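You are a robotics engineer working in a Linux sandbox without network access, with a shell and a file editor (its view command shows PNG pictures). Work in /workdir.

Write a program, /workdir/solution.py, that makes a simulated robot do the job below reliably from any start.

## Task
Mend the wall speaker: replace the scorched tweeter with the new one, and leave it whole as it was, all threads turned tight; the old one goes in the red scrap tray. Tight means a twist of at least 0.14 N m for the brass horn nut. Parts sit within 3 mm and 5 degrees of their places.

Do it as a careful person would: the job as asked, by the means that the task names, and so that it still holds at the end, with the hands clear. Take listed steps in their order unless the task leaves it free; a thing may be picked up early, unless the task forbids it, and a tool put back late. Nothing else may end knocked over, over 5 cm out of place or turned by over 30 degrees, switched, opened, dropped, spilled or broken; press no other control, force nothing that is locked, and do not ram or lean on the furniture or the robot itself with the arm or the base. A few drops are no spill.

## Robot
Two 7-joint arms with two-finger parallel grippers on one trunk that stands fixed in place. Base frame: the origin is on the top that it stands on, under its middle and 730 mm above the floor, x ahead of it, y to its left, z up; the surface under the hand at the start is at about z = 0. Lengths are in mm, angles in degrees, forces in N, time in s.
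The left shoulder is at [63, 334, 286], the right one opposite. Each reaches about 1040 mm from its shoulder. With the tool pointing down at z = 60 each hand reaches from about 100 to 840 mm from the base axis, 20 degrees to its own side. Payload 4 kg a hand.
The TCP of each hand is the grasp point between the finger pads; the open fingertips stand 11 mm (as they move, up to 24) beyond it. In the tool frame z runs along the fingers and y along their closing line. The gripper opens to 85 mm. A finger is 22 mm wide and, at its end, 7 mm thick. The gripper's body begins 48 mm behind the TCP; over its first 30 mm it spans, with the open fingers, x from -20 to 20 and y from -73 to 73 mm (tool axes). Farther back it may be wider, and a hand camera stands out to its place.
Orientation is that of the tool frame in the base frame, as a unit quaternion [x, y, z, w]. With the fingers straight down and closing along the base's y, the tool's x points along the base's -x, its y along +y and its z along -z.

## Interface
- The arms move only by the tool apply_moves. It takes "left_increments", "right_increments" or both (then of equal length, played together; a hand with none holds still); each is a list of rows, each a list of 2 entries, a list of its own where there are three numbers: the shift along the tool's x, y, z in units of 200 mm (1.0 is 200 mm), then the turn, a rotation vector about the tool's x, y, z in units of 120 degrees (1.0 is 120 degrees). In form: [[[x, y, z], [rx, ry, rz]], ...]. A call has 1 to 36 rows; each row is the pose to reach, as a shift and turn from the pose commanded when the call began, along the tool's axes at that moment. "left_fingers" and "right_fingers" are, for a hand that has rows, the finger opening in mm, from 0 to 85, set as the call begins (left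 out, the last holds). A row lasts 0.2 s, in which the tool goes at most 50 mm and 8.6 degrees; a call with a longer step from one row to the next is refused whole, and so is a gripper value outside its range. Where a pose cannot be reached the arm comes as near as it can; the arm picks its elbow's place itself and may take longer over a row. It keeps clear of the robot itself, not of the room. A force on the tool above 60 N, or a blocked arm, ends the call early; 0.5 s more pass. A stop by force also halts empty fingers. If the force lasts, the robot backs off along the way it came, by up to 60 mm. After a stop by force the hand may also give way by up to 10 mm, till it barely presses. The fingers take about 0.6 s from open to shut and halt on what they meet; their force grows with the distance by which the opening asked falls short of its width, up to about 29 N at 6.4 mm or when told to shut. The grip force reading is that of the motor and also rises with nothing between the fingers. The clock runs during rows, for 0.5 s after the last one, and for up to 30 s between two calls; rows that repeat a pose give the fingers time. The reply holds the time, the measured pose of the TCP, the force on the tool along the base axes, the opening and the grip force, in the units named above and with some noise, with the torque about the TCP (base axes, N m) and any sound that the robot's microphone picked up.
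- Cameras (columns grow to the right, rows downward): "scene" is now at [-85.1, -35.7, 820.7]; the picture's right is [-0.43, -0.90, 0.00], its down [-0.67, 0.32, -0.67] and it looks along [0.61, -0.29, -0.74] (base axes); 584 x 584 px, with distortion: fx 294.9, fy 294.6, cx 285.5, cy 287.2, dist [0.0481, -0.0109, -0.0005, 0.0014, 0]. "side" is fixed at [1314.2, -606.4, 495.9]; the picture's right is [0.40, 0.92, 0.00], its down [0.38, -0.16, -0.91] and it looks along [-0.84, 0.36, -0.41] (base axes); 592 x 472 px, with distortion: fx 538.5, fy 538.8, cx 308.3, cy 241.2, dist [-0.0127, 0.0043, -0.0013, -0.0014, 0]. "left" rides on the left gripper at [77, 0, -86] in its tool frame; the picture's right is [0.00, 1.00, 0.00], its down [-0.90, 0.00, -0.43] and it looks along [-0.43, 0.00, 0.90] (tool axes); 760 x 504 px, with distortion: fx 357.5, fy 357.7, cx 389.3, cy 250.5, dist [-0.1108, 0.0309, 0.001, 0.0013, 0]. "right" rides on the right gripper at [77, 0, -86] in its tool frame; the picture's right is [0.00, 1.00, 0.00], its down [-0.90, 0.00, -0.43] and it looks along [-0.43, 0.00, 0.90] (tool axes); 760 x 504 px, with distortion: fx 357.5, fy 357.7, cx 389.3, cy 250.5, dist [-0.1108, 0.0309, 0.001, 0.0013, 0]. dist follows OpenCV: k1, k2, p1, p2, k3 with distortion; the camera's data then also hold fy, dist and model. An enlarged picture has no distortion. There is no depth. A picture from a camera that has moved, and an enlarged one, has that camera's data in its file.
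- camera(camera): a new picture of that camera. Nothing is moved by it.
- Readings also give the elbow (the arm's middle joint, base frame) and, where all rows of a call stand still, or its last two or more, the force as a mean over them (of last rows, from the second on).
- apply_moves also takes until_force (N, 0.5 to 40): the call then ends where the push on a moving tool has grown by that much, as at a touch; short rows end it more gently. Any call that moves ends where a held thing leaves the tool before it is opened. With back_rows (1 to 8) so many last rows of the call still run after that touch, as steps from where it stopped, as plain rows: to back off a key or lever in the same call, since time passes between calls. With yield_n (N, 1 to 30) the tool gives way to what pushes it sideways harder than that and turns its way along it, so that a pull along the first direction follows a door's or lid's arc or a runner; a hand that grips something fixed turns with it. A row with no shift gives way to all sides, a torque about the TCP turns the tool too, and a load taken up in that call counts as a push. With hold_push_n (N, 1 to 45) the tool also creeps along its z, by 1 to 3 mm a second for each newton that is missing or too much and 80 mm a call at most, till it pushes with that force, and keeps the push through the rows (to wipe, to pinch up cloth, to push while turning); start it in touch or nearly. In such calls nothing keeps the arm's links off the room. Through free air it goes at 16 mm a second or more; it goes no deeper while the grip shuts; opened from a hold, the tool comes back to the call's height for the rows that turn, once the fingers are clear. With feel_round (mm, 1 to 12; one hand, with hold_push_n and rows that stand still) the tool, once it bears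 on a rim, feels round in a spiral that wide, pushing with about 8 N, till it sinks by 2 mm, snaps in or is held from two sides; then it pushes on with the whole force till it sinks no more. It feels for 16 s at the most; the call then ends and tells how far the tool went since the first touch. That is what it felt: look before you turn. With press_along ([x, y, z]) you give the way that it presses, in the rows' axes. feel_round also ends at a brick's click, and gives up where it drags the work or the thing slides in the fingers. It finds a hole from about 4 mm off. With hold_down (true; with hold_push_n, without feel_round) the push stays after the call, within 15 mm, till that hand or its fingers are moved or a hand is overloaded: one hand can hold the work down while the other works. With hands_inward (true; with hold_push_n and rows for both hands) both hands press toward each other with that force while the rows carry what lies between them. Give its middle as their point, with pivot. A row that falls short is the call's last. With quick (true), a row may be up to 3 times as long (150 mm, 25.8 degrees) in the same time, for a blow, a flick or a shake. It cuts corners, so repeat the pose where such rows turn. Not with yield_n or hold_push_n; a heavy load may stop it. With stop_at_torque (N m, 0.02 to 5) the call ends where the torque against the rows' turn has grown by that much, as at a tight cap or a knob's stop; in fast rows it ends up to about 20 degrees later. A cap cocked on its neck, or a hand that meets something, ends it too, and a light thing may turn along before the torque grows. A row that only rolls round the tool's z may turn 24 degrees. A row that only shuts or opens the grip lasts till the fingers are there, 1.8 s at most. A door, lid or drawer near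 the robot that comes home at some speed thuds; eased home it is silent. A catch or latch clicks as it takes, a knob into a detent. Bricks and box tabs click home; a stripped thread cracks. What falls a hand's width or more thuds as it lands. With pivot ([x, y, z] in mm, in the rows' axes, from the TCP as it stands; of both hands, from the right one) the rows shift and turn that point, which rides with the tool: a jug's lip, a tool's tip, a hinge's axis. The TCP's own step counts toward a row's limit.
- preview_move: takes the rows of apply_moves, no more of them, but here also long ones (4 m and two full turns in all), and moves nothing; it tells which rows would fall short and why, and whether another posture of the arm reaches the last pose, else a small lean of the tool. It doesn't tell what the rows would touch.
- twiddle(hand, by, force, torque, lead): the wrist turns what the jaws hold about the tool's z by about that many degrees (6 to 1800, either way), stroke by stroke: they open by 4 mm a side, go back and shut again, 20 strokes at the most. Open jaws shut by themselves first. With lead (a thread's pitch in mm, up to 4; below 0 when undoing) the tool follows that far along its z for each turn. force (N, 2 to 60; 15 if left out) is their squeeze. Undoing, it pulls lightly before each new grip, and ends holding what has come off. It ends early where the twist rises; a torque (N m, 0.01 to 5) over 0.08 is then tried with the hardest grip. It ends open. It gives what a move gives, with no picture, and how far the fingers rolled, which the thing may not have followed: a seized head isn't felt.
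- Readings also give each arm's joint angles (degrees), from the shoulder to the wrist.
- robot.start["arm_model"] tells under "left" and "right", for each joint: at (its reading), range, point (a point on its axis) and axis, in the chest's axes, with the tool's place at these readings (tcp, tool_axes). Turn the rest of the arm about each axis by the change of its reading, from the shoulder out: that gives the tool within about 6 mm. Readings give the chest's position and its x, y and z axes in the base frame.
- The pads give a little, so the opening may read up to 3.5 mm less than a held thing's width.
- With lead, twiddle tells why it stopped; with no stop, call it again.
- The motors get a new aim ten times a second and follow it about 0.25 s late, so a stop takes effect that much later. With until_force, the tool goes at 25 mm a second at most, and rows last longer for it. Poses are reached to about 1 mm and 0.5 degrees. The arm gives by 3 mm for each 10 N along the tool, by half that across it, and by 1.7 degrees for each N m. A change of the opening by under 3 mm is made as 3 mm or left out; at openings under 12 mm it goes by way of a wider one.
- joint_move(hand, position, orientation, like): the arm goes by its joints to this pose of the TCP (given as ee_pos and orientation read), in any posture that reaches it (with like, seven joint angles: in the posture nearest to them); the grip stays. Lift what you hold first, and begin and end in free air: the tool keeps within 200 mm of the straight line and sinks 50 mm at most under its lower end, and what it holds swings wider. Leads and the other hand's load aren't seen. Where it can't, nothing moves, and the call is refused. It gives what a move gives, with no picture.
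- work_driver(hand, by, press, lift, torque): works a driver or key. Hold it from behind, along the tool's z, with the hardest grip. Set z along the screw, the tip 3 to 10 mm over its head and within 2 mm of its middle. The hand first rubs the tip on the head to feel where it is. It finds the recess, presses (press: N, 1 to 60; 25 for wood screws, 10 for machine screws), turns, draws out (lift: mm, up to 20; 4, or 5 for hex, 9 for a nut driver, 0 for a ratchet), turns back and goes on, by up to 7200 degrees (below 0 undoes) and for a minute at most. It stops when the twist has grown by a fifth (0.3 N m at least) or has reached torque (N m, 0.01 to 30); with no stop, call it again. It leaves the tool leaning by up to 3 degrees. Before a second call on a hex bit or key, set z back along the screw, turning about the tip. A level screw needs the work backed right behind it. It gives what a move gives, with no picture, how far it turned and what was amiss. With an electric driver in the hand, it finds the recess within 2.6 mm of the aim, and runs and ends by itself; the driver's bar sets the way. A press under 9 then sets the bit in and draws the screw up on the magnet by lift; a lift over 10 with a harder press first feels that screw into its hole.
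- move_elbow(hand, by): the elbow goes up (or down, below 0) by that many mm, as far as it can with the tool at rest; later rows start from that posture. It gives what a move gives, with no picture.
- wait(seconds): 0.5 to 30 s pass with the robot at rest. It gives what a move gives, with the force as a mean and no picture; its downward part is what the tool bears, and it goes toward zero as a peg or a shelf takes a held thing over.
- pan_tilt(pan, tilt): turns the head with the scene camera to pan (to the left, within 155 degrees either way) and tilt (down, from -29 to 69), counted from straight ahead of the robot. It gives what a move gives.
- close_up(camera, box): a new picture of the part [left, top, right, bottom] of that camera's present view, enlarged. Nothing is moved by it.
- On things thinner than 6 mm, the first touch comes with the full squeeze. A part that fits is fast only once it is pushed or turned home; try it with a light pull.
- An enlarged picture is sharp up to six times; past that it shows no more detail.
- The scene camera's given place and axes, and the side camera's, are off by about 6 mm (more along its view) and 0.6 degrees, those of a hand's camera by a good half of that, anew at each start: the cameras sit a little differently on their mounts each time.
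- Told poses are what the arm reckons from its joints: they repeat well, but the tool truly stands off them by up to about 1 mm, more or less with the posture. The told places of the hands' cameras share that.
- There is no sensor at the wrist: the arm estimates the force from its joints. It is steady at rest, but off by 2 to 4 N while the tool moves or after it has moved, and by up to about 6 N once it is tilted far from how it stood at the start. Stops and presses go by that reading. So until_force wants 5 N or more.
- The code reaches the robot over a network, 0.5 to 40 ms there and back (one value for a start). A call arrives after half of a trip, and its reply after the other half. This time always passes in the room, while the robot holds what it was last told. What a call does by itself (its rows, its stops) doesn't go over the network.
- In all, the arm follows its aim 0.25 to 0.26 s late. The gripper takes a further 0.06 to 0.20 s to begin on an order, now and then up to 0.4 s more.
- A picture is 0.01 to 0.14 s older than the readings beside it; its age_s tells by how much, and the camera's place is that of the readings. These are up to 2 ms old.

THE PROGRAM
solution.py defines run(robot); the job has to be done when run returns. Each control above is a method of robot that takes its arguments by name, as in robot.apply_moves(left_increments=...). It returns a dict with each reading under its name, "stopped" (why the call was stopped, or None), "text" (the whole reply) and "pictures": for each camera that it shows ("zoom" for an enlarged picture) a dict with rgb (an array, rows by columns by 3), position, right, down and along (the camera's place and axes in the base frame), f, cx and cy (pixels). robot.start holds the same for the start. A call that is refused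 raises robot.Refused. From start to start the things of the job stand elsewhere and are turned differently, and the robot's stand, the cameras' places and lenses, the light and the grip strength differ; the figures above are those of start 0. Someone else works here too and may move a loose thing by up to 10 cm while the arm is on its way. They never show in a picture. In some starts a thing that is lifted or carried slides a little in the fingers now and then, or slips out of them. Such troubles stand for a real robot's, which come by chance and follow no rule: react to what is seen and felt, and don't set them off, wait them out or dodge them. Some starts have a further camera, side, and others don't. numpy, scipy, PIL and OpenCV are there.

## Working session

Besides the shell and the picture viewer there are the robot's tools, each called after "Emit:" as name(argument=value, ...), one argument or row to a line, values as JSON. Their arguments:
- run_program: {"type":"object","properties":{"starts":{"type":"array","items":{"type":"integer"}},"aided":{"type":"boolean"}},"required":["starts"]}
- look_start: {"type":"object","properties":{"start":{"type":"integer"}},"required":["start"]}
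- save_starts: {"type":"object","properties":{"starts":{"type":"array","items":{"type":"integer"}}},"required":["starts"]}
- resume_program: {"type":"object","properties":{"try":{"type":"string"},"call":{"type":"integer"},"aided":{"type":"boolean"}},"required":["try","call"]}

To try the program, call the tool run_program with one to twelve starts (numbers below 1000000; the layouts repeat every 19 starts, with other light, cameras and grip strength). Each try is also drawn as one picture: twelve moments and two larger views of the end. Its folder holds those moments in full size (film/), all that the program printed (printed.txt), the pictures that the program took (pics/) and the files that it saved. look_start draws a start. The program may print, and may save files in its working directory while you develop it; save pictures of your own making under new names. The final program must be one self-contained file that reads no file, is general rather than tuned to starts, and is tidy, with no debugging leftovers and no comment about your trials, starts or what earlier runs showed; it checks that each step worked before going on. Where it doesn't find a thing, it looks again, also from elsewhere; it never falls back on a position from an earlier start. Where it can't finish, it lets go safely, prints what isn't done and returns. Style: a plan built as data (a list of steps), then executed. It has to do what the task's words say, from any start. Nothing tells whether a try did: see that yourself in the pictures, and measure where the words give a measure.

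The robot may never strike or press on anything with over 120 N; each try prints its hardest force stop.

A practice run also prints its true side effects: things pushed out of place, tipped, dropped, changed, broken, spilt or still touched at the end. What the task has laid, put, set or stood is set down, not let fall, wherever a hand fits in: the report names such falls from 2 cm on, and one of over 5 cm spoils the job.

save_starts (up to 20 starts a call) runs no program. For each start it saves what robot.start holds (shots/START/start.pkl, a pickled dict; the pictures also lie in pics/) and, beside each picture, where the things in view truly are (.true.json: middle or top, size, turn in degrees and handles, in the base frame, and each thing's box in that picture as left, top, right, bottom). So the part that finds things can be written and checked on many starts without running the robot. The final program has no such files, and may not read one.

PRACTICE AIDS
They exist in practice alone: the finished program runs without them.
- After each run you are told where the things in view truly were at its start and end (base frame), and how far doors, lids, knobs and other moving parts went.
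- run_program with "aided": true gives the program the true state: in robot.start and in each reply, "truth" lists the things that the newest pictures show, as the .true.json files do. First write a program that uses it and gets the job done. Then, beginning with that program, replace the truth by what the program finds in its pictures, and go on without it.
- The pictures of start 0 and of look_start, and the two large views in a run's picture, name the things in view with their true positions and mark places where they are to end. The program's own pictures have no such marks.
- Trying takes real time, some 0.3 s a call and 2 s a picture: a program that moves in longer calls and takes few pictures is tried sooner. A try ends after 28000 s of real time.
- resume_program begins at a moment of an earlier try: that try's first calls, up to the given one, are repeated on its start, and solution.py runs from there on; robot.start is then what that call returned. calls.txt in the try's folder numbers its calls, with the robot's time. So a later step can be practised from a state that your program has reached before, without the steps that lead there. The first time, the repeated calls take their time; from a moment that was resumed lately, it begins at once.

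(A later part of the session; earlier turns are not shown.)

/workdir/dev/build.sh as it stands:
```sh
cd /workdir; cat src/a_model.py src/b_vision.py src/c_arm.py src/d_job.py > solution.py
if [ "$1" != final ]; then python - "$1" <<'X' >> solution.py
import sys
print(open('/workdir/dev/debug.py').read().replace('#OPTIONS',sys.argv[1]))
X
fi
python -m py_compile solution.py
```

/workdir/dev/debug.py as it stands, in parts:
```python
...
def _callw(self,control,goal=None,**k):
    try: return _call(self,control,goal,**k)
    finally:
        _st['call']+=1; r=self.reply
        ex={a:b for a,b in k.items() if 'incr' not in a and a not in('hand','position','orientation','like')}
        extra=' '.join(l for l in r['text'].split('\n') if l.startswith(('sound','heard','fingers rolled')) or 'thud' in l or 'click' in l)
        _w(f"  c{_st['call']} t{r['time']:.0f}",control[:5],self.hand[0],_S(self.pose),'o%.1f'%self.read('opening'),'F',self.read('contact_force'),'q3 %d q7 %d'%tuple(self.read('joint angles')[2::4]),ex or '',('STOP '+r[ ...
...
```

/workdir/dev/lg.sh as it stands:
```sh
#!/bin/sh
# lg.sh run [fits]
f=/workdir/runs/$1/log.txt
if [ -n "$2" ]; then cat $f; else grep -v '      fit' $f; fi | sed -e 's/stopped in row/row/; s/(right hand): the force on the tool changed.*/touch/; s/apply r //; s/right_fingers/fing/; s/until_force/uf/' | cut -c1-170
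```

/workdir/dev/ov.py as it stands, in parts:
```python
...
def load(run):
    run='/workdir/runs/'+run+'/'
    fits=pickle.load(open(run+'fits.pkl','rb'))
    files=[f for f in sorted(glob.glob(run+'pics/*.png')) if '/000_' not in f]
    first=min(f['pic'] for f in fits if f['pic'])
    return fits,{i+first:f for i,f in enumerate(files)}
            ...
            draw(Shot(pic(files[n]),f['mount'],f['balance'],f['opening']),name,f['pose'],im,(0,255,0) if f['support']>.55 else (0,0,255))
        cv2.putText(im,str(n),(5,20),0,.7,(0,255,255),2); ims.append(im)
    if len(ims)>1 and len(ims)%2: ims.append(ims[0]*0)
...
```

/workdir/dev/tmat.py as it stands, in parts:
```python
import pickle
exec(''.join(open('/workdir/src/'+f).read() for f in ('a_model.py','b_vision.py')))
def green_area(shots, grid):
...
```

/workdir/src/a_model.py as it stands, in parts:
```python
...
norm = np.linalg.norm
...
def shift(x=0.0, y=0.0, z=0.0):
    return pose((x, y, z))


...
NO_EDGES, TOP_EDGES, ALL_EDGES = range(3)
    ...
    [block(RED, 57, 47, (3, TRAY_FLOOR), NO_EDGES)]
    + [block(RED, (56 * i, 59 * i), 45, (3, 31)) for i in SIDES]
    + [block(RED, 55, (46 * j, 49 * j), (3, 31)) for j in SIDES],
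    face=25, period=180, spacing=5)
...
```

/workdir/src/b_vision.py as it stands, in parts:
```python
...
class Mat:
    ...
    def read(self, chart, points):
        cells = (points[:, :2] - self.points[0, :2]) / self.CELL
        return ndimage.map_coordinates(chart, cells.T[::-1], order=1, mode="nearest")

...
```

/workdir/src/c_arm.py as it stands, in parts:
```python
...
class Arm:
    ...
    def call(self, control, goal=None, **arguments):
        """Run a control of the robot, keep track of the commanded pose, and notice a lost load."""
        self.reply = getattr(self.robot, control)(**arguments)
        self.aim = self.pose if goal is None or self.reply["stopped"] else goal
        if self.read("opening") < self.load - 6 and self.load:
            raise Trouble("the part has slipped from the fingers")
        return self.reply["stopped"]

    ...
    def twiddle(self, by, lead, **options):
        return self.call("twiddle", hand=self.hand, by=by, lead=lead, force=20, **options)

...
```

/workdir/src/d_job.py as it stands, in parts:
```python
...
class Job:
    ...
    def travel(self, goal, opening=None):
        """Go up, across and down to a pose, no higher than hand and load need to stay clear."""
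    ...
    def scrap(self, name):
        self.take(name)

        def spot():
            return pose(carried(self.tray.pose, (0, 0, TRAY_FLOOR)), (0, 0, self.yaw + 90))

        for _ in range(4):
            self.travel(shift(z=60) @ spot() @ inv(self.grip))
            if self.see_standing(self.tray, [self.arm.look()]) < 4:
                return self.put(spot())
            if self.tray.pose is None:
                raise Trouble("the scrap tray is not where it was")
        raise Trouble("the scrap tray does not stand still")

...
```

```bash
cd /workdir && sed -n '88,97p' runs/020_start9/calls.txt | cut -c1-400; sed -n '/^  c79 PIC/,$p' runs/020_start5/log.txt | grep -A3 twidd | grep -v ' fit' | head -20| cut -c1-250; grep twidd runs/020_start{3,6,10}/log.txt | cut -c16-250 | sed "s/{.*}//"; python - <<'X'
import pickle
st=pickle.load(open('shots/0/start.pkl','rb')); print(st['arm_model']['right'])
X
```

```text
88 397.9 s apply_moves
89 399.1 s apply_moves
90 400.2 s apply_moves
91 401.3 s apply_moves
92 405.1 s apply_moves
93 405.1 s camera
94 407.2 s apply_moves
95 409.0 s apply_moves
96 409.0 s camera
  c89 t654 twidd r [-0.0 -48.0 134.3 y126.0 t-0.1 0.2] o31.8 F [0.5, -0.1, 0.5] q3 27 q7 -80 {'by': -720, 'lead': -1.0, 'force': 20}  fingers rolled: -438.0
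  c90 t701 twidd r [0.3 -47.6 134.4 y-108.3 t-0.2 0.2] o31.8 F [0.1, -0.5, -0.2] q3 -3 q7 28 {'by': -720, 'lead': -1.0, 'force': 20} STOP it turns too hard, or the strokes slip, at about 0.45 N m fingers rolled: -352.0
  c91 t782 twidd r [0.2 -47.9 135.6 y-103.4 t-0.5 0.6] o31.8 F [0.0, 1.0, 1.4] q3 -5 q7 32 {'by': -720, 'lead': -1.0, 'force': 20}  fingers rolled: -605.0
  c92 t858 twidd r [0.2 -48.0 136.5 y-108.1 t-0.2 0.3] o31.8 F [-1.1, -0.1, 0.3] q3 -4 q7 28 {'by': -720, 'lead': -1.0, 'force': 20} STOP it turns too hard, or the strokes slip, at about 0.45 N m fingers rolled: -403.0
  c93 t914 twidd r [-1.7 -49.1 141.8 y41.7 t0.0 0.1] o21.1 F [0.0, 0.7, 0.6] q3 -40 q7 160 {'by': -720, 'lead': -1.0, 'force': 20} STOP it has come off its thread and is still held fingers rolled: -512.0
> close_on first nut
  c94 t915 apply r [-1.7 -49.0 141.7 y41.7 t0.0 0.1] o21.1 F [-0.2, 0.7, 0.5] q3 -40 q7 160 {'right_fingers': 0.0}  
> note_grip
--
  c117 t1015 twidd r [-0.0 48.3 135.4 y-90.5 t1.0 0.0] o32.6 F [-0.4, 0.6, 0.8] q3 -11 q7 50 {'by': -720, 'lead': -1.0, 'force': 20}  fingers rolled: -720.0
  c118 t1086 twidd r [0.3 48.6 137.0 y-90.4 t1.1 0.2] o32.6 F [-0.7, 0.1, 1.3] q3 -11 q7 50 {'by': -720, 'lead': -1.0, 'force': 20}  fingers rolled: -720.0
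  c119 t1157 twidd r [0.3 49.0 139.3 y-90.3 t1.1 0.2] o33.3 F [-0.7, 0.0, 0.4] q3 -11 q7 51 {'by': -720, 'lead': -1.0, 'force': 20}  fingers rolled: -720.0
  c120 t1166 twidd r [0.5 49.4 145.1 y50.0 t-1.1 0.8] o20.0 F [0.3, -0.6, 0.4] q3 -47 q7 170 {'by': -720, 'lead': -1.0, 'force': 20} STOP it has come off its thread and is still held fingers rolled: -140.0
> close_on second nut
  c121 t1166 apply r [0.5 49.4 145.0 y50.0 t-1.1 0.8] o20.0 F [0.3, -0.4, 0.8] q3 -47 q7 170 {'right_fingers': 0.0}  
> note_grip
/log.txt:  c75 t224 twidd r [-0.1 -47.1 134.3 y-90.1 t1.0 -0.6] o32.5 F [-0.9, 0.6, 1.3] q3 -10 q7 44   fingers rolled: -720.0
/log.txt:  c76 t296 twidd r [-0.1 -47.4 135.7 y-90.5 t1.0 -1.5] o31.9 F [1.4, 0.7, 0.7] q3 -10 q7 45   fingers rolled: -720.0
/log.txt:  c77 t371 twidd r [-0.2 -47.0 137.4 y-89.3 t1.2 -1.4] o31.9 F [0.7, 0.4, -0.6] q3 -10 q7 46   fingers rolled: -720.0
/log.txt:  c78 t380 twidd r [-0.1 -47.0 143.2 y40.7 t0.3 1.8] o19.9 F [0.3, 1.1, 0.1] q3 -40 q7 160  STOP it has come off its thread and is still held fingers rolled: -130.0
/log.txt:  c102 t481 twidd r [0.1 48.3 136.0 y-90.8 t0.6 0.1] o32.5 F [0.0, 1.3, 0.6] q3 -10 q7 50   fingers rolled: -720.0
/log.txt:  c103 t551 twidd r [0.1 48.3 137.9 y-91.1 t0.5 0.1] o32.5 F [0.5, -0.4, 0.0] q3 -10 q7 50   fingers rolled: -720.0
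/log.txt:  c104 t620 twidd r [0.1 49.8 144.8 y-91.3 t0.4 0.4] o21.7 F [2.0, 0.3, -0.2] q3 -10 q7 49  STOP it has come off its thread and is still held fingers rolled: -720.0
/log.txt:  c72 t220 twidd r [0.2 -48.5 135.9 y-89.9 t-0.2 0.3] o32.4 F [-1.0, -1.2, 2.3] q3 -7 q7 45   fingers rolled: -720.0
/log.txt:  c73 t291 twidd r [0.6 -48.1 139.3 y-89.9 t-0.2 0.9] o32.4 F [0.9, -1.9, 1.1] q3 -8 q7 44   fingers rolled: -720.0
/log.txt:  c74 t361 twidd r [0.7 -48.0 141.9 y-90.1 t-0.7 1.6] o32.4 F [-0.2, 0.4, 1.9] q3 -7 q7 43   fingers rolled: -720.0
/log.txt:  c75 t429 twidd r [1.0 -48.3 142.8 y165.3 t1.5 0.5] o32.4 F [1.1, 0.1, 1.1] q3 16 q7 -48   fingers rolled: -437.0
/log.txt:  c76 t476 twidd r [0.8 -47.9 143.8 y-107.7 t-0.1 1.4] o32.4 F [1.6, -1.5, 1.6] q3 -4 q7 27  STOP it turns too hard, or the strokes slip, at about 0.42 N m fingers rolled: -304.0
/log.txt:  c77 t541 twidd r [0.7 -48.3 146.3 y42.2 t-1.3 -1.1] o32.4 F [-0.4, -0.4, 1.1] q3 -39 q7 159   fingers rolled: -691.0
/log.txt:  c89 t633 twidd r [0.5 -47.9 134.4 y167.4 t-0.8 0.3] o31.9 F [-0.2, -0.2, 1.1] q3 17 q7 -43   fingers rolled: -438.0
/log.txt:  c90 t708 twidd r [0.0 -48.0 135.5 y-65.5 t-0.0 -0.2] o32.9 F [2.9, -1.4, 1.2] q3 -14 q7 66   fingers rolled: -549.0
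/log.txt:  c91 t776 twidd r [0.6 -48.1 135.9 y170.1 t0.4 0.3] o31.2 F [0.0, -0.2, 0.8] q3 15 q7 -43   fingers rolled: -418.0
/log.txt:  c92 t864 twidd r [-0.3 -48.2 142.2 y165.6 t0.8 0.7] o19.9 F [0.5, 0.2, 0.1] q3 16 q7 -48  STOP it has come off its thread and is still held fingers rolled: -597.0
/log.txt:  c117 t964 twidd r [0.0 48.5 136.4 y-89.4 t0.5 0.5] o32.4 F [2.6, -1.3, 0.7] q3 -11 q7 51   fingers rolled: -720.0
/log.txt:  c118 t1035 twidd r [0.2 48.7 139.2 y-89.5 t0.8 1.0] o32.4 F [0.0, 0.5, 2.2] q3 -11 q7 51   fingers rolled: -720.0
/log.txt:  c119 t1106 twidd r [0.5 48.1 141.7 y-89.1 t1.0 1.3] o32.4 F [1.0, -1.4, 1.6] q3 -11 q7 51   fingers rolled: -720.0
/log.txt:  c120 t1114 twidd r [0.9 48.9 147.6 y50.7 t-1.5 -0.4] o21.1 F [1.6, 0.5, 1.2] q3 -46 q7 170  STOP it has come off its thread and is still held fingers rolled: -140.0
0/log.txt:  c78 t226 twidd r [0.3 -48.4 137.6 y-89.6 t0.1 0.6] o32.5 F [-1.8, -0.3, 1.9] q3 -7 q7 45   fingers rolled: -720.0
0/log.txt:  c79 t296 twidd r [0.4 -48.5 141.2 y-89.4 t0.3 1.1] o32.5 F [-1.8, 0.1, 3.0] q3 -8 q7 44   fingers rolled: -720.0
0/log.txt:  c80 t368 twidd r [0.7 -48.1 143.9 y-88.6 t0.3 1.4] o32.5 F [-2.1, -0.1, 1.8] q3 -8 q7 45   fingers rolled: -720.0
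0/log.txt:  c81 t376 twidd r [1.0 -48.0 149.6 y41.2 t-1.3 -0.6] o21.7 F [-1.6, 0.0, 1.6] q3 -39 q7 159  STOP it has come off its thread and is still held fingers rolled: -130.0
0/log.txt:  c105 t475 twidd r [0.3 48.1 136.5 y-89.9 t0.0 0.5] o32.5 F [-2.9, -1.1, 0.4] q3 -10 q7 50   fingers rolled: -720.0
0/log.txt:  c106 t547 twidd r [0.2 48.3 140.1 y-90.2 t0.0 0.5] o32.5 F [0.2, 0.7, 0.9] q3 -10 q7 50   fingers rolled: -720.0
0/log.txt:  c107 t617 twidd r [0.5 48.3 143.4 y-89.7 t-0.0 1.0] o32.5 F [-0.9, -0.6, 1.7] q3 -10 q7 50   fingers rolled: -720.0
0/log.txt:  c108 t626 twidd r [1.0 48.4 148.5 y50.2 t-0.6 -0.9] o21.7 F [-1.0, 0.6, 0.0] q3 -45 q7 170  STOP it has come off its thread and is still held fingers rolled: -140.0
{'at': [7.57, 9.01, 37.47, 84.75, -5.45, 88.09, -150.12], 'range': [[-175.0, 175.0], [-126.0, 126.0], [-175.0, 175.0], [2.0, 145.0], [-175.0, 175.0], [-117.0, 117.0], [-175.0, 175.0]], 'point': [[60.0, -330.0, -128.3], [60.7, -335.3, 0.0], [94.2, -337.3, 207.8], [130.0, -327.5, 415.0], [314.0, -425.3, 407.4], [406.0, -477.7, 403.9], [406.0, -477.6, 236.4]], 'axis': [[0.0, 0.0, 1.0], [-0.1317, 0.9913, 0.0], [-0.1552, -0.0206, -0.9877], [0.4912, 0.8658, -0.0953], [-0.8677, 0.4959, 0.0335], [0.4962, 0.8682, -0.0004], [0.0003, 0.0003, 1.0]], 'slides': [False, False, False, False, False, False, False], 'tcp': [406.0, -477.6, 94.4], 'tool_axes': [[-1.0, -0.0024, 0.0003], [-0.0024, 1.0, -0.0003], [-0.0003, -0.0003, -1.0]]}
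```

```bash
cd /workdir && python dev/ov.py 020_start9 24,25,26,27; cat runs/020_start9/printed.txt | head -30
```

```text
lay aside first nut: the hand did not arrive: out of reach
lay aside first nut: the hand did not arrive: out of reach
Not done: lay aside first nut; lay aside second nut; lay aside horn plate; lay aside spacer ring; scrap old tweeter; fit part new tweeter; fit part spacer ring; fit part horn plate; screw on first nut; screw on second nut; fit part guard; withdraw
real s 342
```

View /workdir/pics/ov.png

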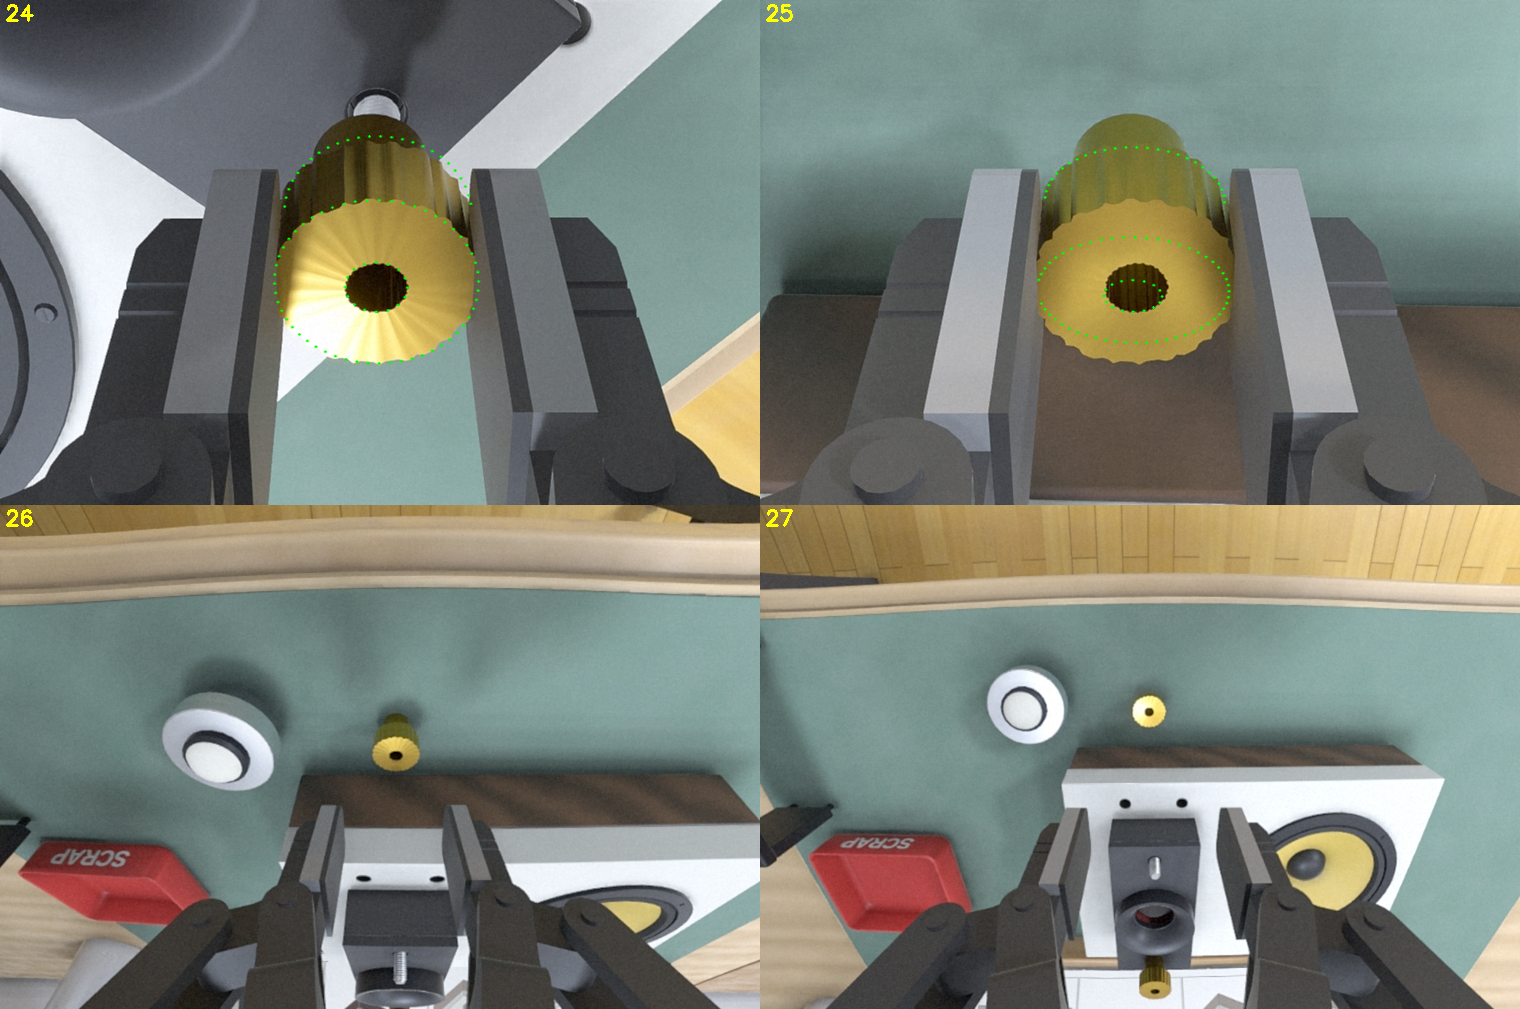

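```bash
cd /workdir && grep -A17 'c86 PIC 25' runs/020_start9/log.txt | cut -c1-150; cat > solution.py <<'X'
import numpy as np
def run(robot):
    def show(r,tag):
        p=robot.close_up(camera='right',box=[270,110,500,270])
        t=[x for x in p.get('truth',[]) if 'nut' in str(x.get('name',x))]
        print(tag,r['right_ee_pos'],r['right_opening'],r['right_contact_force'],r['right_torque'],r['right_joint angles'][6],'|',r['stopped'],'|',[l for l in r['text'].split('\n') if not l.startswith(('left','right','chest','head','time'))],[{k:v for k,v in x.items() if k in('middle','turn','turned','yaw')} for x in t])
    r=robot.wait(seconds=0.5); show(r,'start')
    for i in range(9):
        r=robot.twiddle(hand='right',by=-100,lead=-1,force=20); show(r,i)
        if 'come off' in (r['stopped'] or ''): break
X
```

```text
  c86 PIC 25 zoom 2.3
      fit first nut p25 [2.5 -119.4 30.6 y0.4 t0.1 0.6] d [-0.02 -0.05  0.32] [ 0.32  0.   -0.  ] sup 0.68 17 free 111101
      fit first nut p25 [2.5 -119.4 30.6 y0.4 t0.1 0.6] d [-0.    0.05  7.28] [ 0.38 -0.    0.  ] sup 0.68 17 free 111101
      fit first nut p25 [3.8 -90.4 -8.9 y0.4 t0.1 30.6] d [  1.43  28.86 -25.34] [30.38  0.   -0.  ] sup 0.46 36 free 111101
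      fit first nut p25 [2.5 -119.4 30.6 y0.4 t0.1 0.6] d [-0.02 -4.76  0.84] [-11.66  -0.     0.  ] sup 0.68 17 free 111101
      fit first nut p25 [2.7 -116.8 29.8 y0.4 t0.1 17.8] d [ 0.23 -0.82  6.31] [ 5.59 -0.   -0.  ] sup 0.26 11 free 111101
      fit first nut p25 [3.8 -90.4 -8.9 y0.4 t0.1 30.6] d [  1.43  18.18 -30.29] [18.38 -0.   -0.  ] sup 0.46 36 free 111101
      fit first nut p25 [2.5 -119.6 30.7 y0.4 t0.1 0.4] d [-0.03  4.55  0.86] [12.2 -0.  -0. ] sup 0.68 17 free 111101
      fit first nut p25 [2.5 -119.4 30.6 y0.4 t0.1 0.6] d [-0.    3.33  7.62] [12.39 -0.   -0.  ] sup 0.68 17 free 111101
      fit first nut p25 [3.0 -121.0 12.5 y0.4 t0.1 -12.0] d [ 0.48  3.98 -3.54] [-0.2  0.  -0. ] sup 0.15 9 free 111101
      fit first nut p25 [2.3 -100.4 49.3 y0.4 t0.1 71.1] d [-0.09 14.5   9.89] [40.9 -0.   0. ] sup 0.74 23 free 111101
      fit first nut p25 [4.2 -81.5 -23.8 y0.4 t0.1 30.7] d [  1.82  -2.57 -56.73] [0.42 0.   0.  ] sup 0.40 32 free 111101
      fit first nut p25 [3.8 -90.4 -8.9 y0.4 t0.1 30.7] d [  1.42   0.85 -33.26] [ 0.46 -0.    0.  ] sup 0.45 35 free 111101
      fit first nut p25 [3.0 -120.7 25.5 y0.4 t0.1 -18.2] d [ 0.45 12.72 -1.72] [11.54  0.   -0.  ] sup 0.81 21 free 111101
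     grip [ 1.63  0.68 40.56] lean 18.9 seen [ 2.01  0.12 42.46]
  c87 t396 apply r [1.1 -130.7 64.9 y-90.1 t-18.6 -1.6] o21.6 F [0.5, -1.0, -0.8] q3 -2 q7 39   
  c88 t398 apply r [0.7 -130.6 48.4 y-90.0 t-18.6 -1.7] o21.6 F [-0.5, -1.0, 0.6] q3 -2 q7 38 {'until_force': 5} STOP stopped in row 9 (right hand): t
  c89 t399 apply r [0.8 -130.6 48.4 y-90.0 t-18.6 -1.7] o21.6 F [-0.4, -0.2, 0.2] q3 -2 q7 38 {'until_force': 5} STOP stopped in row 3 (right hand): t
```

Emit:
resume_program(
  try="020_start5",
  call=74,
  aided=true,
)

```text
start 5: the program ran to its end; ended at 496 s after 20 calls; force stops 0; side effects: none; picture: runs/021_start5/film.png
truly, at the start (base frame, mm): new tweeter middle [754.0, -341.0, 29.0], turned -160.0 degrees; tweeter spacer ring middle [615.0, -406.0, 88.0], turned 135.0 degrees; horn plate middle [615.0, -406.0, 90.0], turned 135.0 degrees; brass horn nut middle [649.0, -372.0, 110.0], turned 135.0 degrees; brass horn nut middle [581.0, -440.0, 110.0], turned 135.0 degrees; tweeter guard middle [615.0, -406.0, 98.0], turned 135.0 degrees; scorched tweeter middle [615.0, -406.0, 73.0], turned 135.0 degrees; horn scrap top [408.0, -271.0, 14.0], turned 135.0 degrees; red scrap tray middle [408.0, -271.0, 25.0], turned 135.0 degrees; speaker leaflet middle [466.0, -595.0, 173.0], turned 135.0 degrees; repair work board middle [581.0, -479.0, 20.0], turned 135.0 degrees
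truly, at the end (base frame, mm): new tweeter middle [671.0, -259.0, 29.0], turned -175.0 degrees; tweeter spacer ring middle [615.0, -406.0, 88.0], turned 135.0 degrees; horn plate middle [615.0, -406.0, 90.0], turned 135.0 degrees; brass horn nut middle [649.0, -372.0, 116.0], turned -52.0 degrees; brass horn nut middle [581.0, -440.0, 110.0], turned 135.0 degrees; tweeter guard middle [467.0, -120.0, 47.0], turned 135.0 degrees; scorched tweeter middle [615.0, -406.0, 73.0], turned 135.0 degrees; horn scrap top [408.0, -271.0, 14.0], turned 135.0 degrees; wall speaker middle [663.0, -454.0, 61.0], turned 135.0 degrees; repair work board middle [581.0, -479.0, 20.0], turned 135.0 degrees; speaker leaflet middle [466.0, -595.0, 173.0], turned 135.0 degrees; red scrap tray middle [408.0, -271.0, 25.0], turned 135.0 degrees; clip microphone box middle [444.0, 484.0, 16.0], turned 49.0 degrees
start [648.8, -372.5, 140.5] 32.6 [-1.4, -0.8, 0.9] [0.09, -0.16, -0.14] 44.4 | None | [] [{'yaw': 128.0}, {'yaw': 135.0}]
0 [648.8, -372.7, 140.9] 32.6 [-0.3, 0.6, 2.0] [-0.05, -0.04, 0.01] 132.7 | None | ['fingers rolled: -100.0', 'strokes: 2'] [{'yaw': -133.0}, {'yaw': 135.0}]
1 [648.4, -371.8, 141.6] 31.8 [-0.2, 0.4, 1.6] [-0.05, 0.04, -0.04] 114.7 | None | ['fingers rolled: -100.0', 'strokes: 3'] [{'yaw': -34.0}, {'yaw': 135.0}]
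2 [648.3, -372.0, 141.7] 31.1 [0.7, 0.4, 0.7] [-0.16, 0.05, 0.05] 150.2 | None | ['fingers rolled: -100.0', 'strokes: 2'] [{'yaw': 65.0}, {'yaw': 135.0}]
3 [649.3, -372.4, 141.8] 31.8 [-0.3, 1.6, 0.6] [-0.14, -0.16, -0.06] 132.9 | None | ['fingers rolled: -100.0', 'strokes: 2'] [{'yaw': 167.0}, {'yaw': 135.0}]
4 [648.6, -372.5, 141.9] 30.3 [0.2, 0.5, 0.3] [-0.17, -0.01, -0.17] 114.8 | None | ['fingers rolled: -100.0', 'strokes: 3'] [{'yaw': -94.0}, {'yaw': 135.0}]
5 [648.5, -371.7, 142.0] 31.8 [-0.1, 0.4, 0.9] [-0.02, -0.07, -0.08] 150.5 | None | ['fingers rolled: -100.0', 'strokes: 2'] [{'yaw': 6.0}, {'yaw': 135.0}]
6 [648.6, -371.7, 142.2] 30.3 [0.7, 0.8, 1.3] [-0.07, 0.07, 0.04] 132.6 | None | ['fingers rolled: -100.0', 'strokes: 2'] [{'yaw': 105.0}, {'yaw': 135.0}]
7 [649.3, -371.9, 142.7] 32.6 [-0.8, 0.4, 1.6] [-0.1, -0.06, -0.17] 114.8 | None | ['fingers rolled: -100.0', 'strokes: 3'] [{'yaw': -151.0}, {'yaw': 135.0}]
8 [649.1, -371.7, 143.3] 32.6 [0.6, 1.0, 0.5] [-0.15, 0.06, -0.1] 150.3 | None | ['fingers rolled: -100.0', 'strokes: 2'] [{'yaw': -52.0}, {'yaw': 135.0}]
```

```bash
cd /workdir && cat > solution.py <<'X'
import numpy as np
def run(robot):
    def show(r,tag):
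        p=robot.close_up(camera='right',box=[270,110,500,270])
        t=[x for x in p.get('truth',[]) if 'nut' in str(x.get('name',x))]
        print(tag,r['right_ee_pos'],r['right_opening'],r['right_contact_force'],r['right_torque'],r['right_joint angles'][6],'|',(r['stopped'] or '')[:100],'|',[l for l in r['text'].split('\n') if not l.startswith(('left','right','chest','head','time','stopped'))],[(x.get('middle',x.get('pos',x)),x['yaw']) for x in t][:1])
    def rows(dz,turn,n,**k): return robot.apply_moves(right_increments=[[[0,0,-dz*i/n/200],[0,0,turn*i/n/120]] for i in range(1,n+1)],**k)
    show(rows(0,0,2,right_fingers=0),'shut')
    r=rows(8,0,8,until_force=10); show(r,'pull')
    for i in range(3):
        show(rows(0.5,-40,4),'turn')
        r=rows(8,0,8,until_force=10); show(r,'pull')
        if not r['stopped']: break
X
```

```text
(no output)
```

Emit:
resume_program(
  try="020_start5",
  call=74,
  aided=true,
)

```text
start 5: the program ran to its end; ended at 350 s after 8 calls; force stops 0; side effects: horn nut0 is still touched; picture: runs/022_start5/film.png
truly, at the start (base frame, mm): new tweeter middle [754.0, -341.0, 29.0], turned -160.0 degrees; tweeter spacer ring middle [615.0, -406.0, 88.0], turned 135.0 degrees; horn plate middle [615.0, -406.0, 90.0], turned 135.0 degrees; brass horn nut middle [649.0, -372.0, 110.0], turned 135.0 degrees; brass horn nut middle [581.0, -440.0, 110.0], turned 135.0 degrees; tweeter guard middle [615.0, -406.0, 98.0], turned 135.0 degrees; scorched tweeter middle [615.0, -406.0, 73.0], turned 135.0 degrees; horn scrap top [408.0, -271.0, 14.0], turned 135.0 degrees; red scrap tray middle [408.0, -271.0, 25.0], turned 135.0 degrees; speaker leaflet middle [466.0, -595.0, 173.0], turned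 135.0 degrees; repair work board middle [581.0, -479.0, 20.0], turned 135.0 degrees
truly, at the end (base frame, mm): new tweeter middle [671.0, -259.0, 29.0], turned -175.0 degrees; tweeter spacer ring middle [615.0, -406.0, 88.0], turned 135.0 degrees; horn plate middle [615.0, -406.0, 90.0], turned 135.0 degrees; brass horn nut middle [649.0, -372.0, 124.0], turned 168.0 degrees; brass horn nut middle [581.0, -440.0, 110.0], turned 135.0 degrees; tweeter guard middle [467.0, -120.0, 47.0], turned 135.0 degrees; scorched tweeter middle [615.0, -406.0, 73.0], turned 135.0 degrees; horn scrap top [408.0, -271.0, 14.0], turned 135.0 degrees; wall speaker middle [663.0, -454.0, 61.0], turned 135.0 degrees; repair work board middle [581.0, -479.0, 20.0], turned 135.0 degrees; speaker leaflet middle [466.0, -595.0, 173.0], turned 135.0 degrees; red scrap tray middle [408.0, -271.0, 25.0], turned 135.0 degrees; clip microphone box middle [444.0, 484.0, 16.0], turned 49.0 degrees
shut [648.8, -372.5, 140.5] 21.5 [-1.4, -0.8, 1.0] [0.08, -0.17, -0.12] 44.4 |  | [] [({'name': 'brass horn nut', 'centre': [649.0, -372.0, 116.0], 'size': [22.0, 22.0, 23.0], 'yaw': 128.0, 'tilt': 0, 'foot_top_z': [104.0, 127.0]}, 128.0)]
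pull [648.8, -372.4, 140.5] 21.5 [-1.5, -0.8, 0.8] [0.06, -0.14, -0.1] 44.4 | stopped in row 6 (right hand): the force on the tool changed by as much as was asked; the commanded  | [] [({'name': 'brass horn nut', 'centre': [649.0, -372.0, 116.0], 'size': [22.0, 22.0, 23.0], 'yaw': 128.0, 'tilt': 0, 'foot_top_z': [104.0, 127.0]}, 128.0)]
turn [648.8, -372.5, 140.6] 21.5 [0.0, 0.6, 0.9] [-0.03, 0.03, -0.06] 79.6 |  | [] [({'name': 'brass horn nut', 'centre': [648.0, -372.0, 116.0], 'size': [22.0, 22.0, 23.0], 'yaw': 168.0, 'tilt': 1, 'foot_top_z': [104.0, 128.0]}, 168.0)]
pull [649.4, -372.1, 148.8] 21.5 [-0.8, 0.9, 0.3] [-0.08, -0.08, -0.1] 79.6 |  | [] [({'name': 'brass horn nut', 'centre': [649.0, -372.0, 124.0], 'size': [22.0, 22.0, 23.0], 'yaw': 168.0, 'tilt': 1, 'foot_top_z': [112.0, 136.0]}, 168.0)]
```

```bash
cd /workdir && sh dev/lg.sh 020_start3 f | sed -n '/=== step 6/,$p' | grep -v 'fit speaker' | cut -c1-140 | grep -v '^> \(best_grasp\|note_grip\|check_grip\|release\)' | tail -75; ls runs/020_start3/*.pkl; python dev/ov.py 020_start3 $(grep PIC runs/020_start3/log.txt | tail -9 | awk '{print $3}' | sed -n '1p;2p;7p;8p' | paste -sd,)
```

```text
  c137 t671 [203.4 -114.6 48.4 y-90.0 t1.1 0.1] o68.8 F [0.5, 0.2, 1.2] q3 -10 q7 20 {'fing': 68.0}  
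  c138 t672 [203.5 -113.8 78.4 y-90.0 t1.2 0.1] o68.8 F [0.4, 1.1, 0.2] q3 -11 q7 20   
  c139 t674 [204.2 -113.1 123.4 y-90.0 t1.1 0.1] o68.8 F [0.6, 1.9, 1.6] q3 -11 q7 21   
  c140 PIC 36 zoom 1.0
      fit horn plate p36 [203.5 -114.3 10.0 y-0.1 t0.0 0.0] d [ 0.44 -0.63  0.  ] [ 0.    0.   -0.14] sup 0.94 142 free 110001
=== step 7 call 140
> lay_aside spacer ring
> approach spacer ring
      (44.954240351604135, 0, 67)
  c141 t676 [-0.1 -0.4 203.6 y-89.8 t0.1 0.0] o68.8 F [0.6, 1.3, 0.0] q3 -11 q7 47 {'fing': 67.0}  
  c142 PIC 37 zoom 1.0
  c143 t678 [0.4 0.1 135.5 y-89.8 t0.1 0.0] o68.8 F [0.3, -0.1, 0.6] q3 -11 q7 46   
  c144 PIC 38 zoom 1.0
  c145 t679 [0.0 -0.4 133.5 y-89.7 t0.1 0.0] o68.8 F [0.0, -1.1, 0.3] q3 -11 q7 46   
  c146 t682 [-0.2 -0.9 103.5 y-89.7 t0.1 0.0] o68.8 F [0.9, 1.0, 1.2] q3 -10 q7 46 {'uf': 6}  
  c147 PIC 39 zoom 1.0
> close_on spacer ring
  c148 t684 [-0.2 -0.9 103.7 y-89.7 t0.1 0.0] o52.1 F [0.8, 1.0, 1.4] q3 -10 q7 46 {'fing': 0.0}  
  c149 PIC 40 zoom 1.7
      fit spacer ring p40 [-0.2 0.1 82.0 y0.3 t-0.0 0.0] d [-0.22  0.13  0.  ] [-0. -0. -0.] sup 0.95 83 free 110001
      fit spacer ring p40 [-0.2 -0.2 82.4 y0.3 t-0.0 0.2] d [ 0.04 -0.31  0.39] [ 0.23 -0.   -0.  ] sup 0.81 70 free 111101
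     grip [-1.3  -0.01 21.84] lean 0.3 seen [-0.99 -0.05 21.44]
  c150 t686 [0.3 -0.6 121.4 y-89.7 t0.1 0.0] o52.1 F [0.2, 1.6, -0.4] q3 -10 q7 46 {'uf': 25}  
> free_spot spacer ring
      [148.5 -29.5 10.0 y-0.0 t0.0 0.0]
> put
  c151 t696 [-0.2 -0.2 140.0 y-89.7 t0.1 0.0] o52.1 F [0.7, 1.9, -0.1] q3 -11 q7 47   
  c152 t698 [148.3 -30.3 141.2 y-89.7 t0.1 0.1] o52.1 F [0.7, 0.9, 0.2] q3 -11 q7 32   
  c153 t700 [149.1 -30.7 54.2 y-89.7 t0.1 0.0] o52.1 F [-0.4, 0.4, -0.1] q3 -10 q7 30   
  c154 PIC 41 zoom 1.7
      fit spacer ring p41 [149.1 -29.6 32.6 y0.2 t0.0 0.4] d [-0.01  0.08 -0.03] [0.17 0.   0.  ] sup 0.89 97 free 111101
     grip [-1.3  -0.01 21.84] lean 0.3 seen [-0.99 -0.05 21.44]
  c155 t700 [147.9 -30.6 47.0 y-89.7 t0.1 0.0] o52.1 F [1.0, 0.3, 1.3] q3 -9 q7 30   
  c156 t703 [148.4 -30.8 31.7 y-89.7 t0.1 0.0] o52.1 F [0.7, 0.3, 1.1] q3 -9 q7 29 {'uf': 5} STOP row 9 touch
  c157 t704 [148.4 -30.8 31.7 y-89.7 t0.1 0.0] o52.1 F [0.6, 0.1, 1.2] q3 -9 q7 29 {'uf': 5} STOP row 3 touch
  c158 t705 [148.4 -30.8 31.7 y-89.7 t0.1 0.0] o65.5 F [0.9, 0.1, 0.8] q3 -9 q7 29 {'fing': 66.0}  
  c159 t706 [147.5 -30.8 61.7 y-89.7 t0.1 0.0] o65.5 F [2.0, 0.8, 0.3] q3 -10 q7 30   
  c160 t708 [148.0 -29.8 106.7 y-89.7 t0.1 0.0] o65.5 F [1.2, 0.5, -0.8] q3 -11 q7 31   
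  c161 PIC 42 zoom 1.0
      fit spacer ring p42 [148.6 -29.9 10.0 y-0.0 t0.0 0.0] d [ 0.02 -0.44 -0.  ] [0. 0. 0.] sup 0.98 131 free 110001
=== step 8 call 161
> scrap old tweeter
> approach old tweeter
      (44.92497475219655, 0, 67)
  c162 t709 [149.1 -30.5 120.2 y-89.7 t0.1 0.0] o65.5 F [-0.3, 1.0, 0.3] q3 -11 q7 31   
  c163 t711 [0.5 1.6 191.7 y-90.2 t0.2 0.2] o65.5 F [1.3, 2.0, 1.1] q3 -11 q7 47 {'fing': 67.0}  
  c164 PIC 43 zoom 1.0
  c165 t712 [-0.2 0.6 123.9 y-90.2 t0.2 0.2] o65.5 F [0.4, 0.5, 0.6] q3 -10 q7 46   
  c166 PIC 44 zoom 1.0
  c167 t714 [-0.3 0.9 121.9 y-90.1 t0.2 0.2] o65.5 F [0.4, 0.5, 0.6] q3 -10 q7 46   
  c168 t715 [-0.4 0.8 121.9 y-90.1 t0.2 0.2] o65.5 F [0.4, 0.5, 0.6] q3 -10 q7 46   
  c169 t716 [-0.1 -0.0 121.8 y-90.1 t0.2 0.2] o65.5 F [0.3, 0.6, 0.7] q3 -10 q7 46   
  c170 t719 [0.6 -0.0 91.7 y-90.1 t0.2 0.2] o65.5 F [2.2, 0.9, 1.1] q3 -10 q7 45 {'uf': 6}  
  c171 PIC 45 zoom 1.0
> close_on old tweeter
  c172 t721 [0.4 -0.3 92.2 y-90.1 t0.2 0.2] o51.7 F [2.0, 0.8, 1.2] q3 -10 q7 46 {'fing': 0.0}  
  c173 PIC 46 zoom 1.6
      fit old tweeter p46 [0.4 -0.3 54.0 y-0.1 t0.0 -0.0] d [ 0.41 -0.35  0.  ] [ 0. -0. -0.] sup 0.95 106 free 110001
      fit old tweeter p46 [0.4 0.0 53.7 y-0.1 t-0.0 0.4] d [-0.    0.39 -0.33] [ 0.41 -0.   -0.  ] sup 0.95 107 free 111101
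     grip [-0.42 -0.1  38.2 ] lean 0.3 seen [-0.81 -0.1  38.53]
  c174 t724 [0.8 -0.2 116.4 y-90.1 t0.1 0.3] o51.7 F [1.5, 1.5, -0.4] q3 -10 q7 46 {'uf': 25}  
  c175 t725 [0.4 -0.3 130.2 y-90.2 t0.2 0.2] o51.7 F [0.5, -0.1, -1.5] q3 -10 q7 46   
  c176 t728 [242.8 48.9 130.1 y-90.2 t0.6 0.1] o51.7 F [0.6, 0.6, -0.8] q3 -13 q7 27   
  c177 t729 [242.5 48.9 112.0 y-90.2 t0.5 -0.0] o51.7 F [-1.1, 1.7, -0.3] q3 -12 q7 26   
  c178 PIC 47 zoom 1.0
      fit tray p47 [242.4 51.8 10.0 y-0.0 t0.0 0.0] d [0.31 1.8  0.  ] [0.   0.   0.19] sup 0.47 34 free 110001
      fit tray p47 [242.3 51.8 10.0 y-0.0 t0.0 0.0] d [-1.19  7.75  0.  ] [0.   0.   2.88] sup 0.48 34 free 110001
      fit tray p47 [179.3 12.8 10.0 y27.7 t0.0 0.0] d [-0.65  0.78  0.  ] [0.   0.   0.63] sup 0.05 5 free 110001
!  scrap Trouble('the scrap tray is not where it was')
> recover
  c179 t731 [242.7 49.0 171.8 y-90.2 t0.6 0.0] o51.7 F [0.5, 0.2, -3.2] q3 -14 q7 29   
  c180 PIC 48 zoom 1.0
=== step 8 call 180
> scrap old tweeter
!  scrap TypeError("'NoneType' object is not subscriptable")
runs/020_start3/fits.pkl
runs/020_start3/state_02_c20.pkl
runs/020_start3/state_03_c43.pkl
runs/020_start3/state_04_c66.pkl
runs/020_start3/state_05_c92.pkl
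runs/020_start3/state_06_c118.pkl
runs/020_start3/state_07_c140.pkl
runs/020_start3/state_08_c161.pkl
runs/020_start3/state_08_c180.pklTraceback (most recent call last):
  File "/workdir/dev/ov.py", line 28, in <module>
    out=ims[0] if len(ims)==1 else np.vstack([np.hstack(ims[i:i+2]) for i in range(0,len(ims),2)])
                                              ~~~~~~~~~^^^^^^^^^^^^
    return _nx.concatenate(arrs, 1, dtype=dtype, casting=casting)
           ~~~~~~~~~~~~~~~^^^^^^^^^^^^^^^^^^^^^^^^^^^^^^^^^^^^^^^
ValueError: all the input array dimensions except for the concatenation axis must match exactly, but along dimension 0, the array at index 0 has size 505 and the array at index 1 has size 504
```

View /workdir/pics/ov.png

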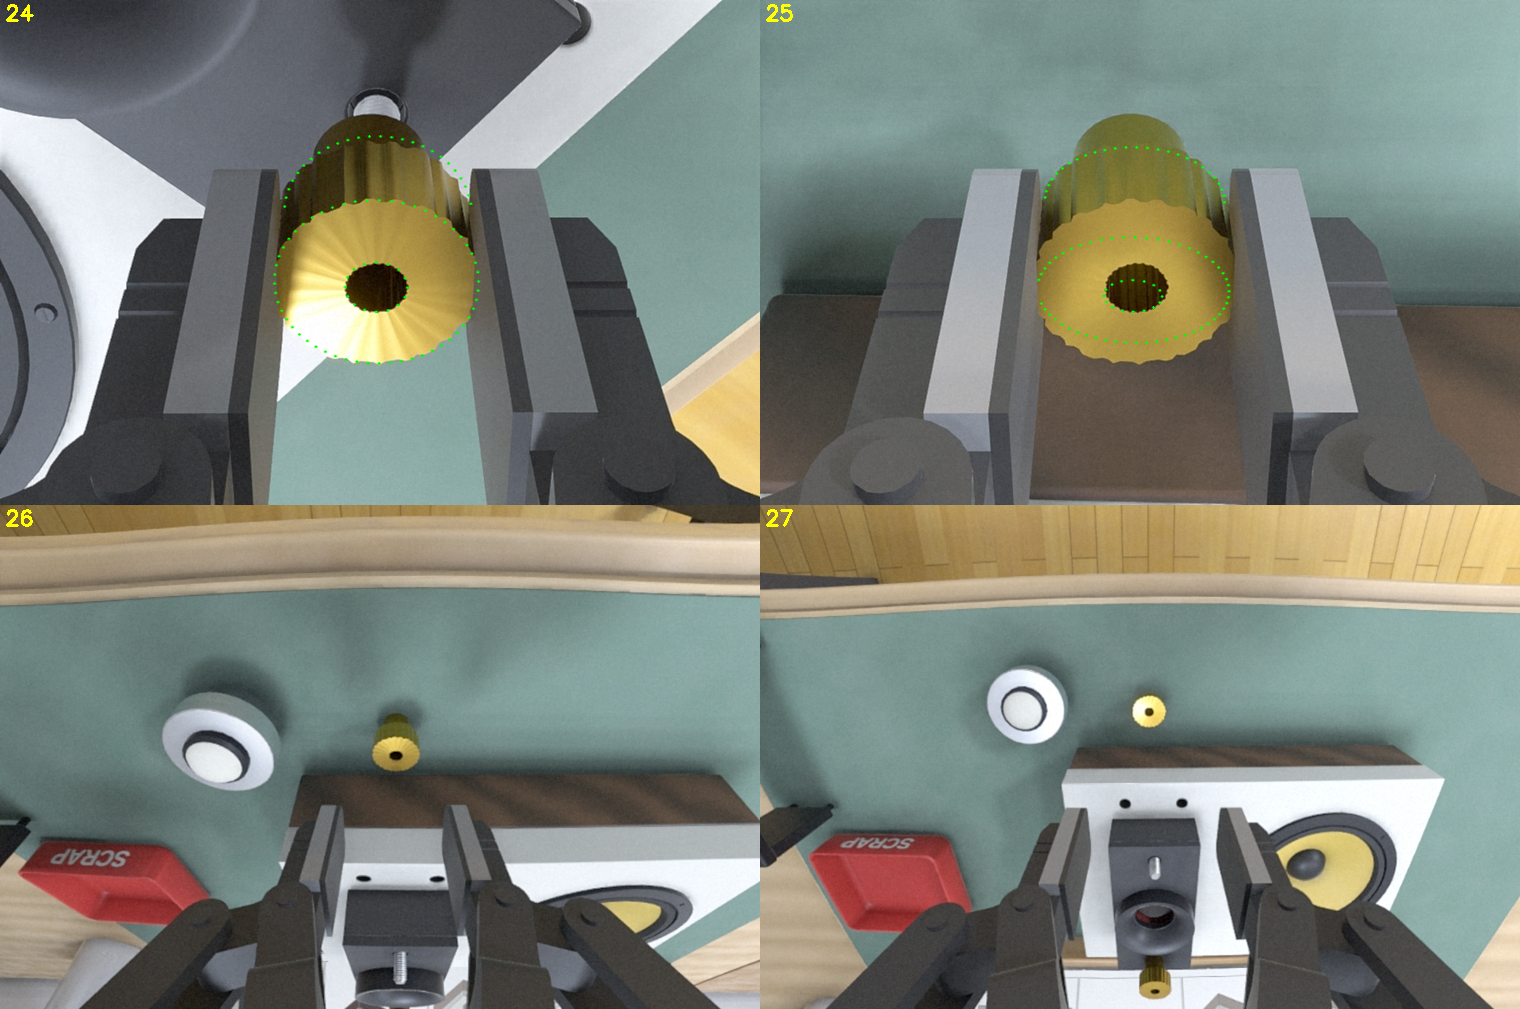

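```bash
cd /workdir && sed -i 's/ims.append(im)$/ims.append(cv2.resize(im,(608,403),interpolation=cv2.INTER_AREA))/' dev/ov.py && python dev/ov.py 020_start3 40,46,47,48
```

```text
(no output)
```

View /workdir/pics/ov.png

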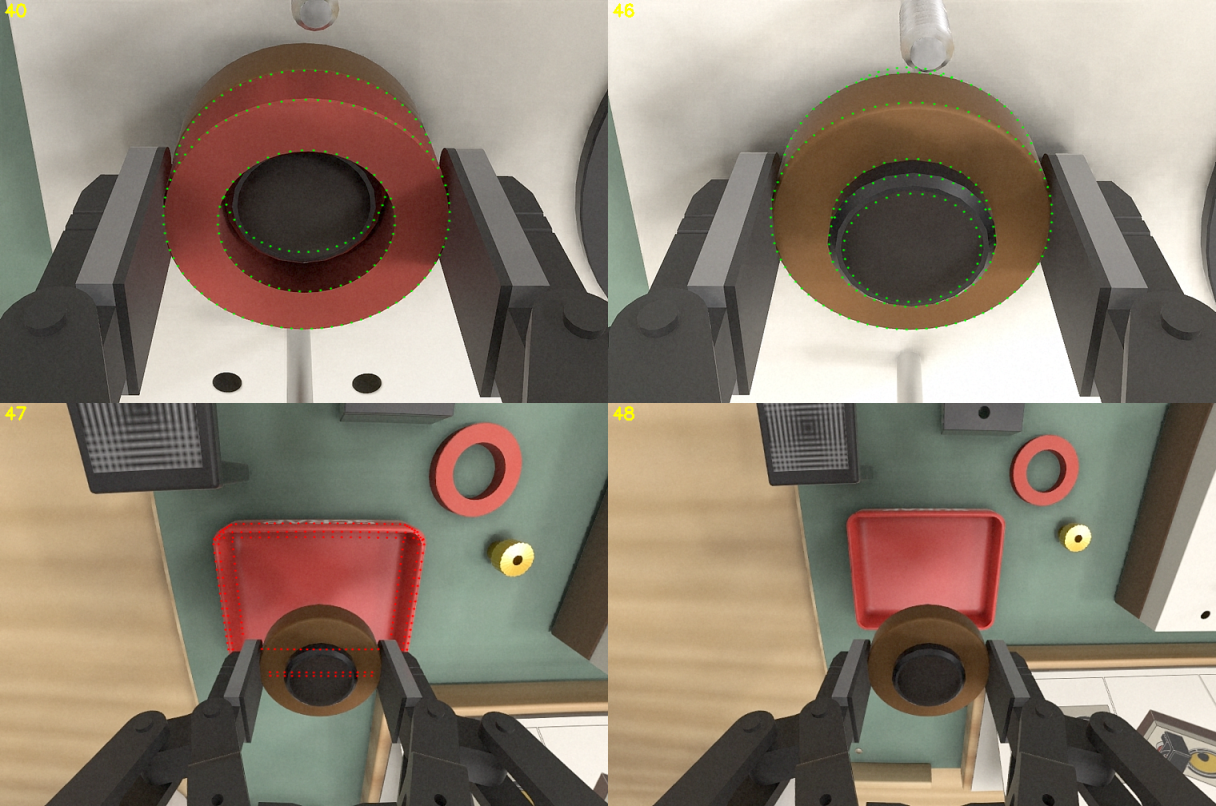

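```bash
cd /workdir && cat > dev/ed.py <<'X'
M,V,A,J=('/workdir/src/'+f for f in('a_model.py','b_vision.py','c_arm.py','d_job.py'))
def sub(f,a,b):
    s=open(f).read(); assert s.count(a)==1,(f,a,s.count(a)); open(f,'w').write(s.replace(a,b))
X
python - <<'X'
exec(open('dev/ed.py').read())
sub(J,'self.travel(shift(z=60) @ spot()','self.travel(shift(z=130) @ spot()')
sub(M,'45, (3, 31)) for','45, (3, 31), TOP_EDGES) for')
sub(M,'(3, 31)) for j','(3, 31), TOP_EDGES) for j')
sub(A,'''        self.aim = self.pose if goal is None or self.reply["stopped"] else goal
''','''        short = goal is None or self.reply["stopped"] or norm((goal - self.pose)[:3, 3]) > 4
        self.aim = self.pose if short else goal
''')
sub('dev/debug.py',"""if l.startswith(('sound','heard','fingers rolled')) or 'thud' in l or 'click' in l)""","""if not l.startswith(('left','right','chest','head','time','stopped','picture')))""")
X
sh dev/build.sh "ATTEMPTS=2; RESUME='/workdir/runs/020_start3/state_08_c161.pkl'"
```

```text
(no output)
```

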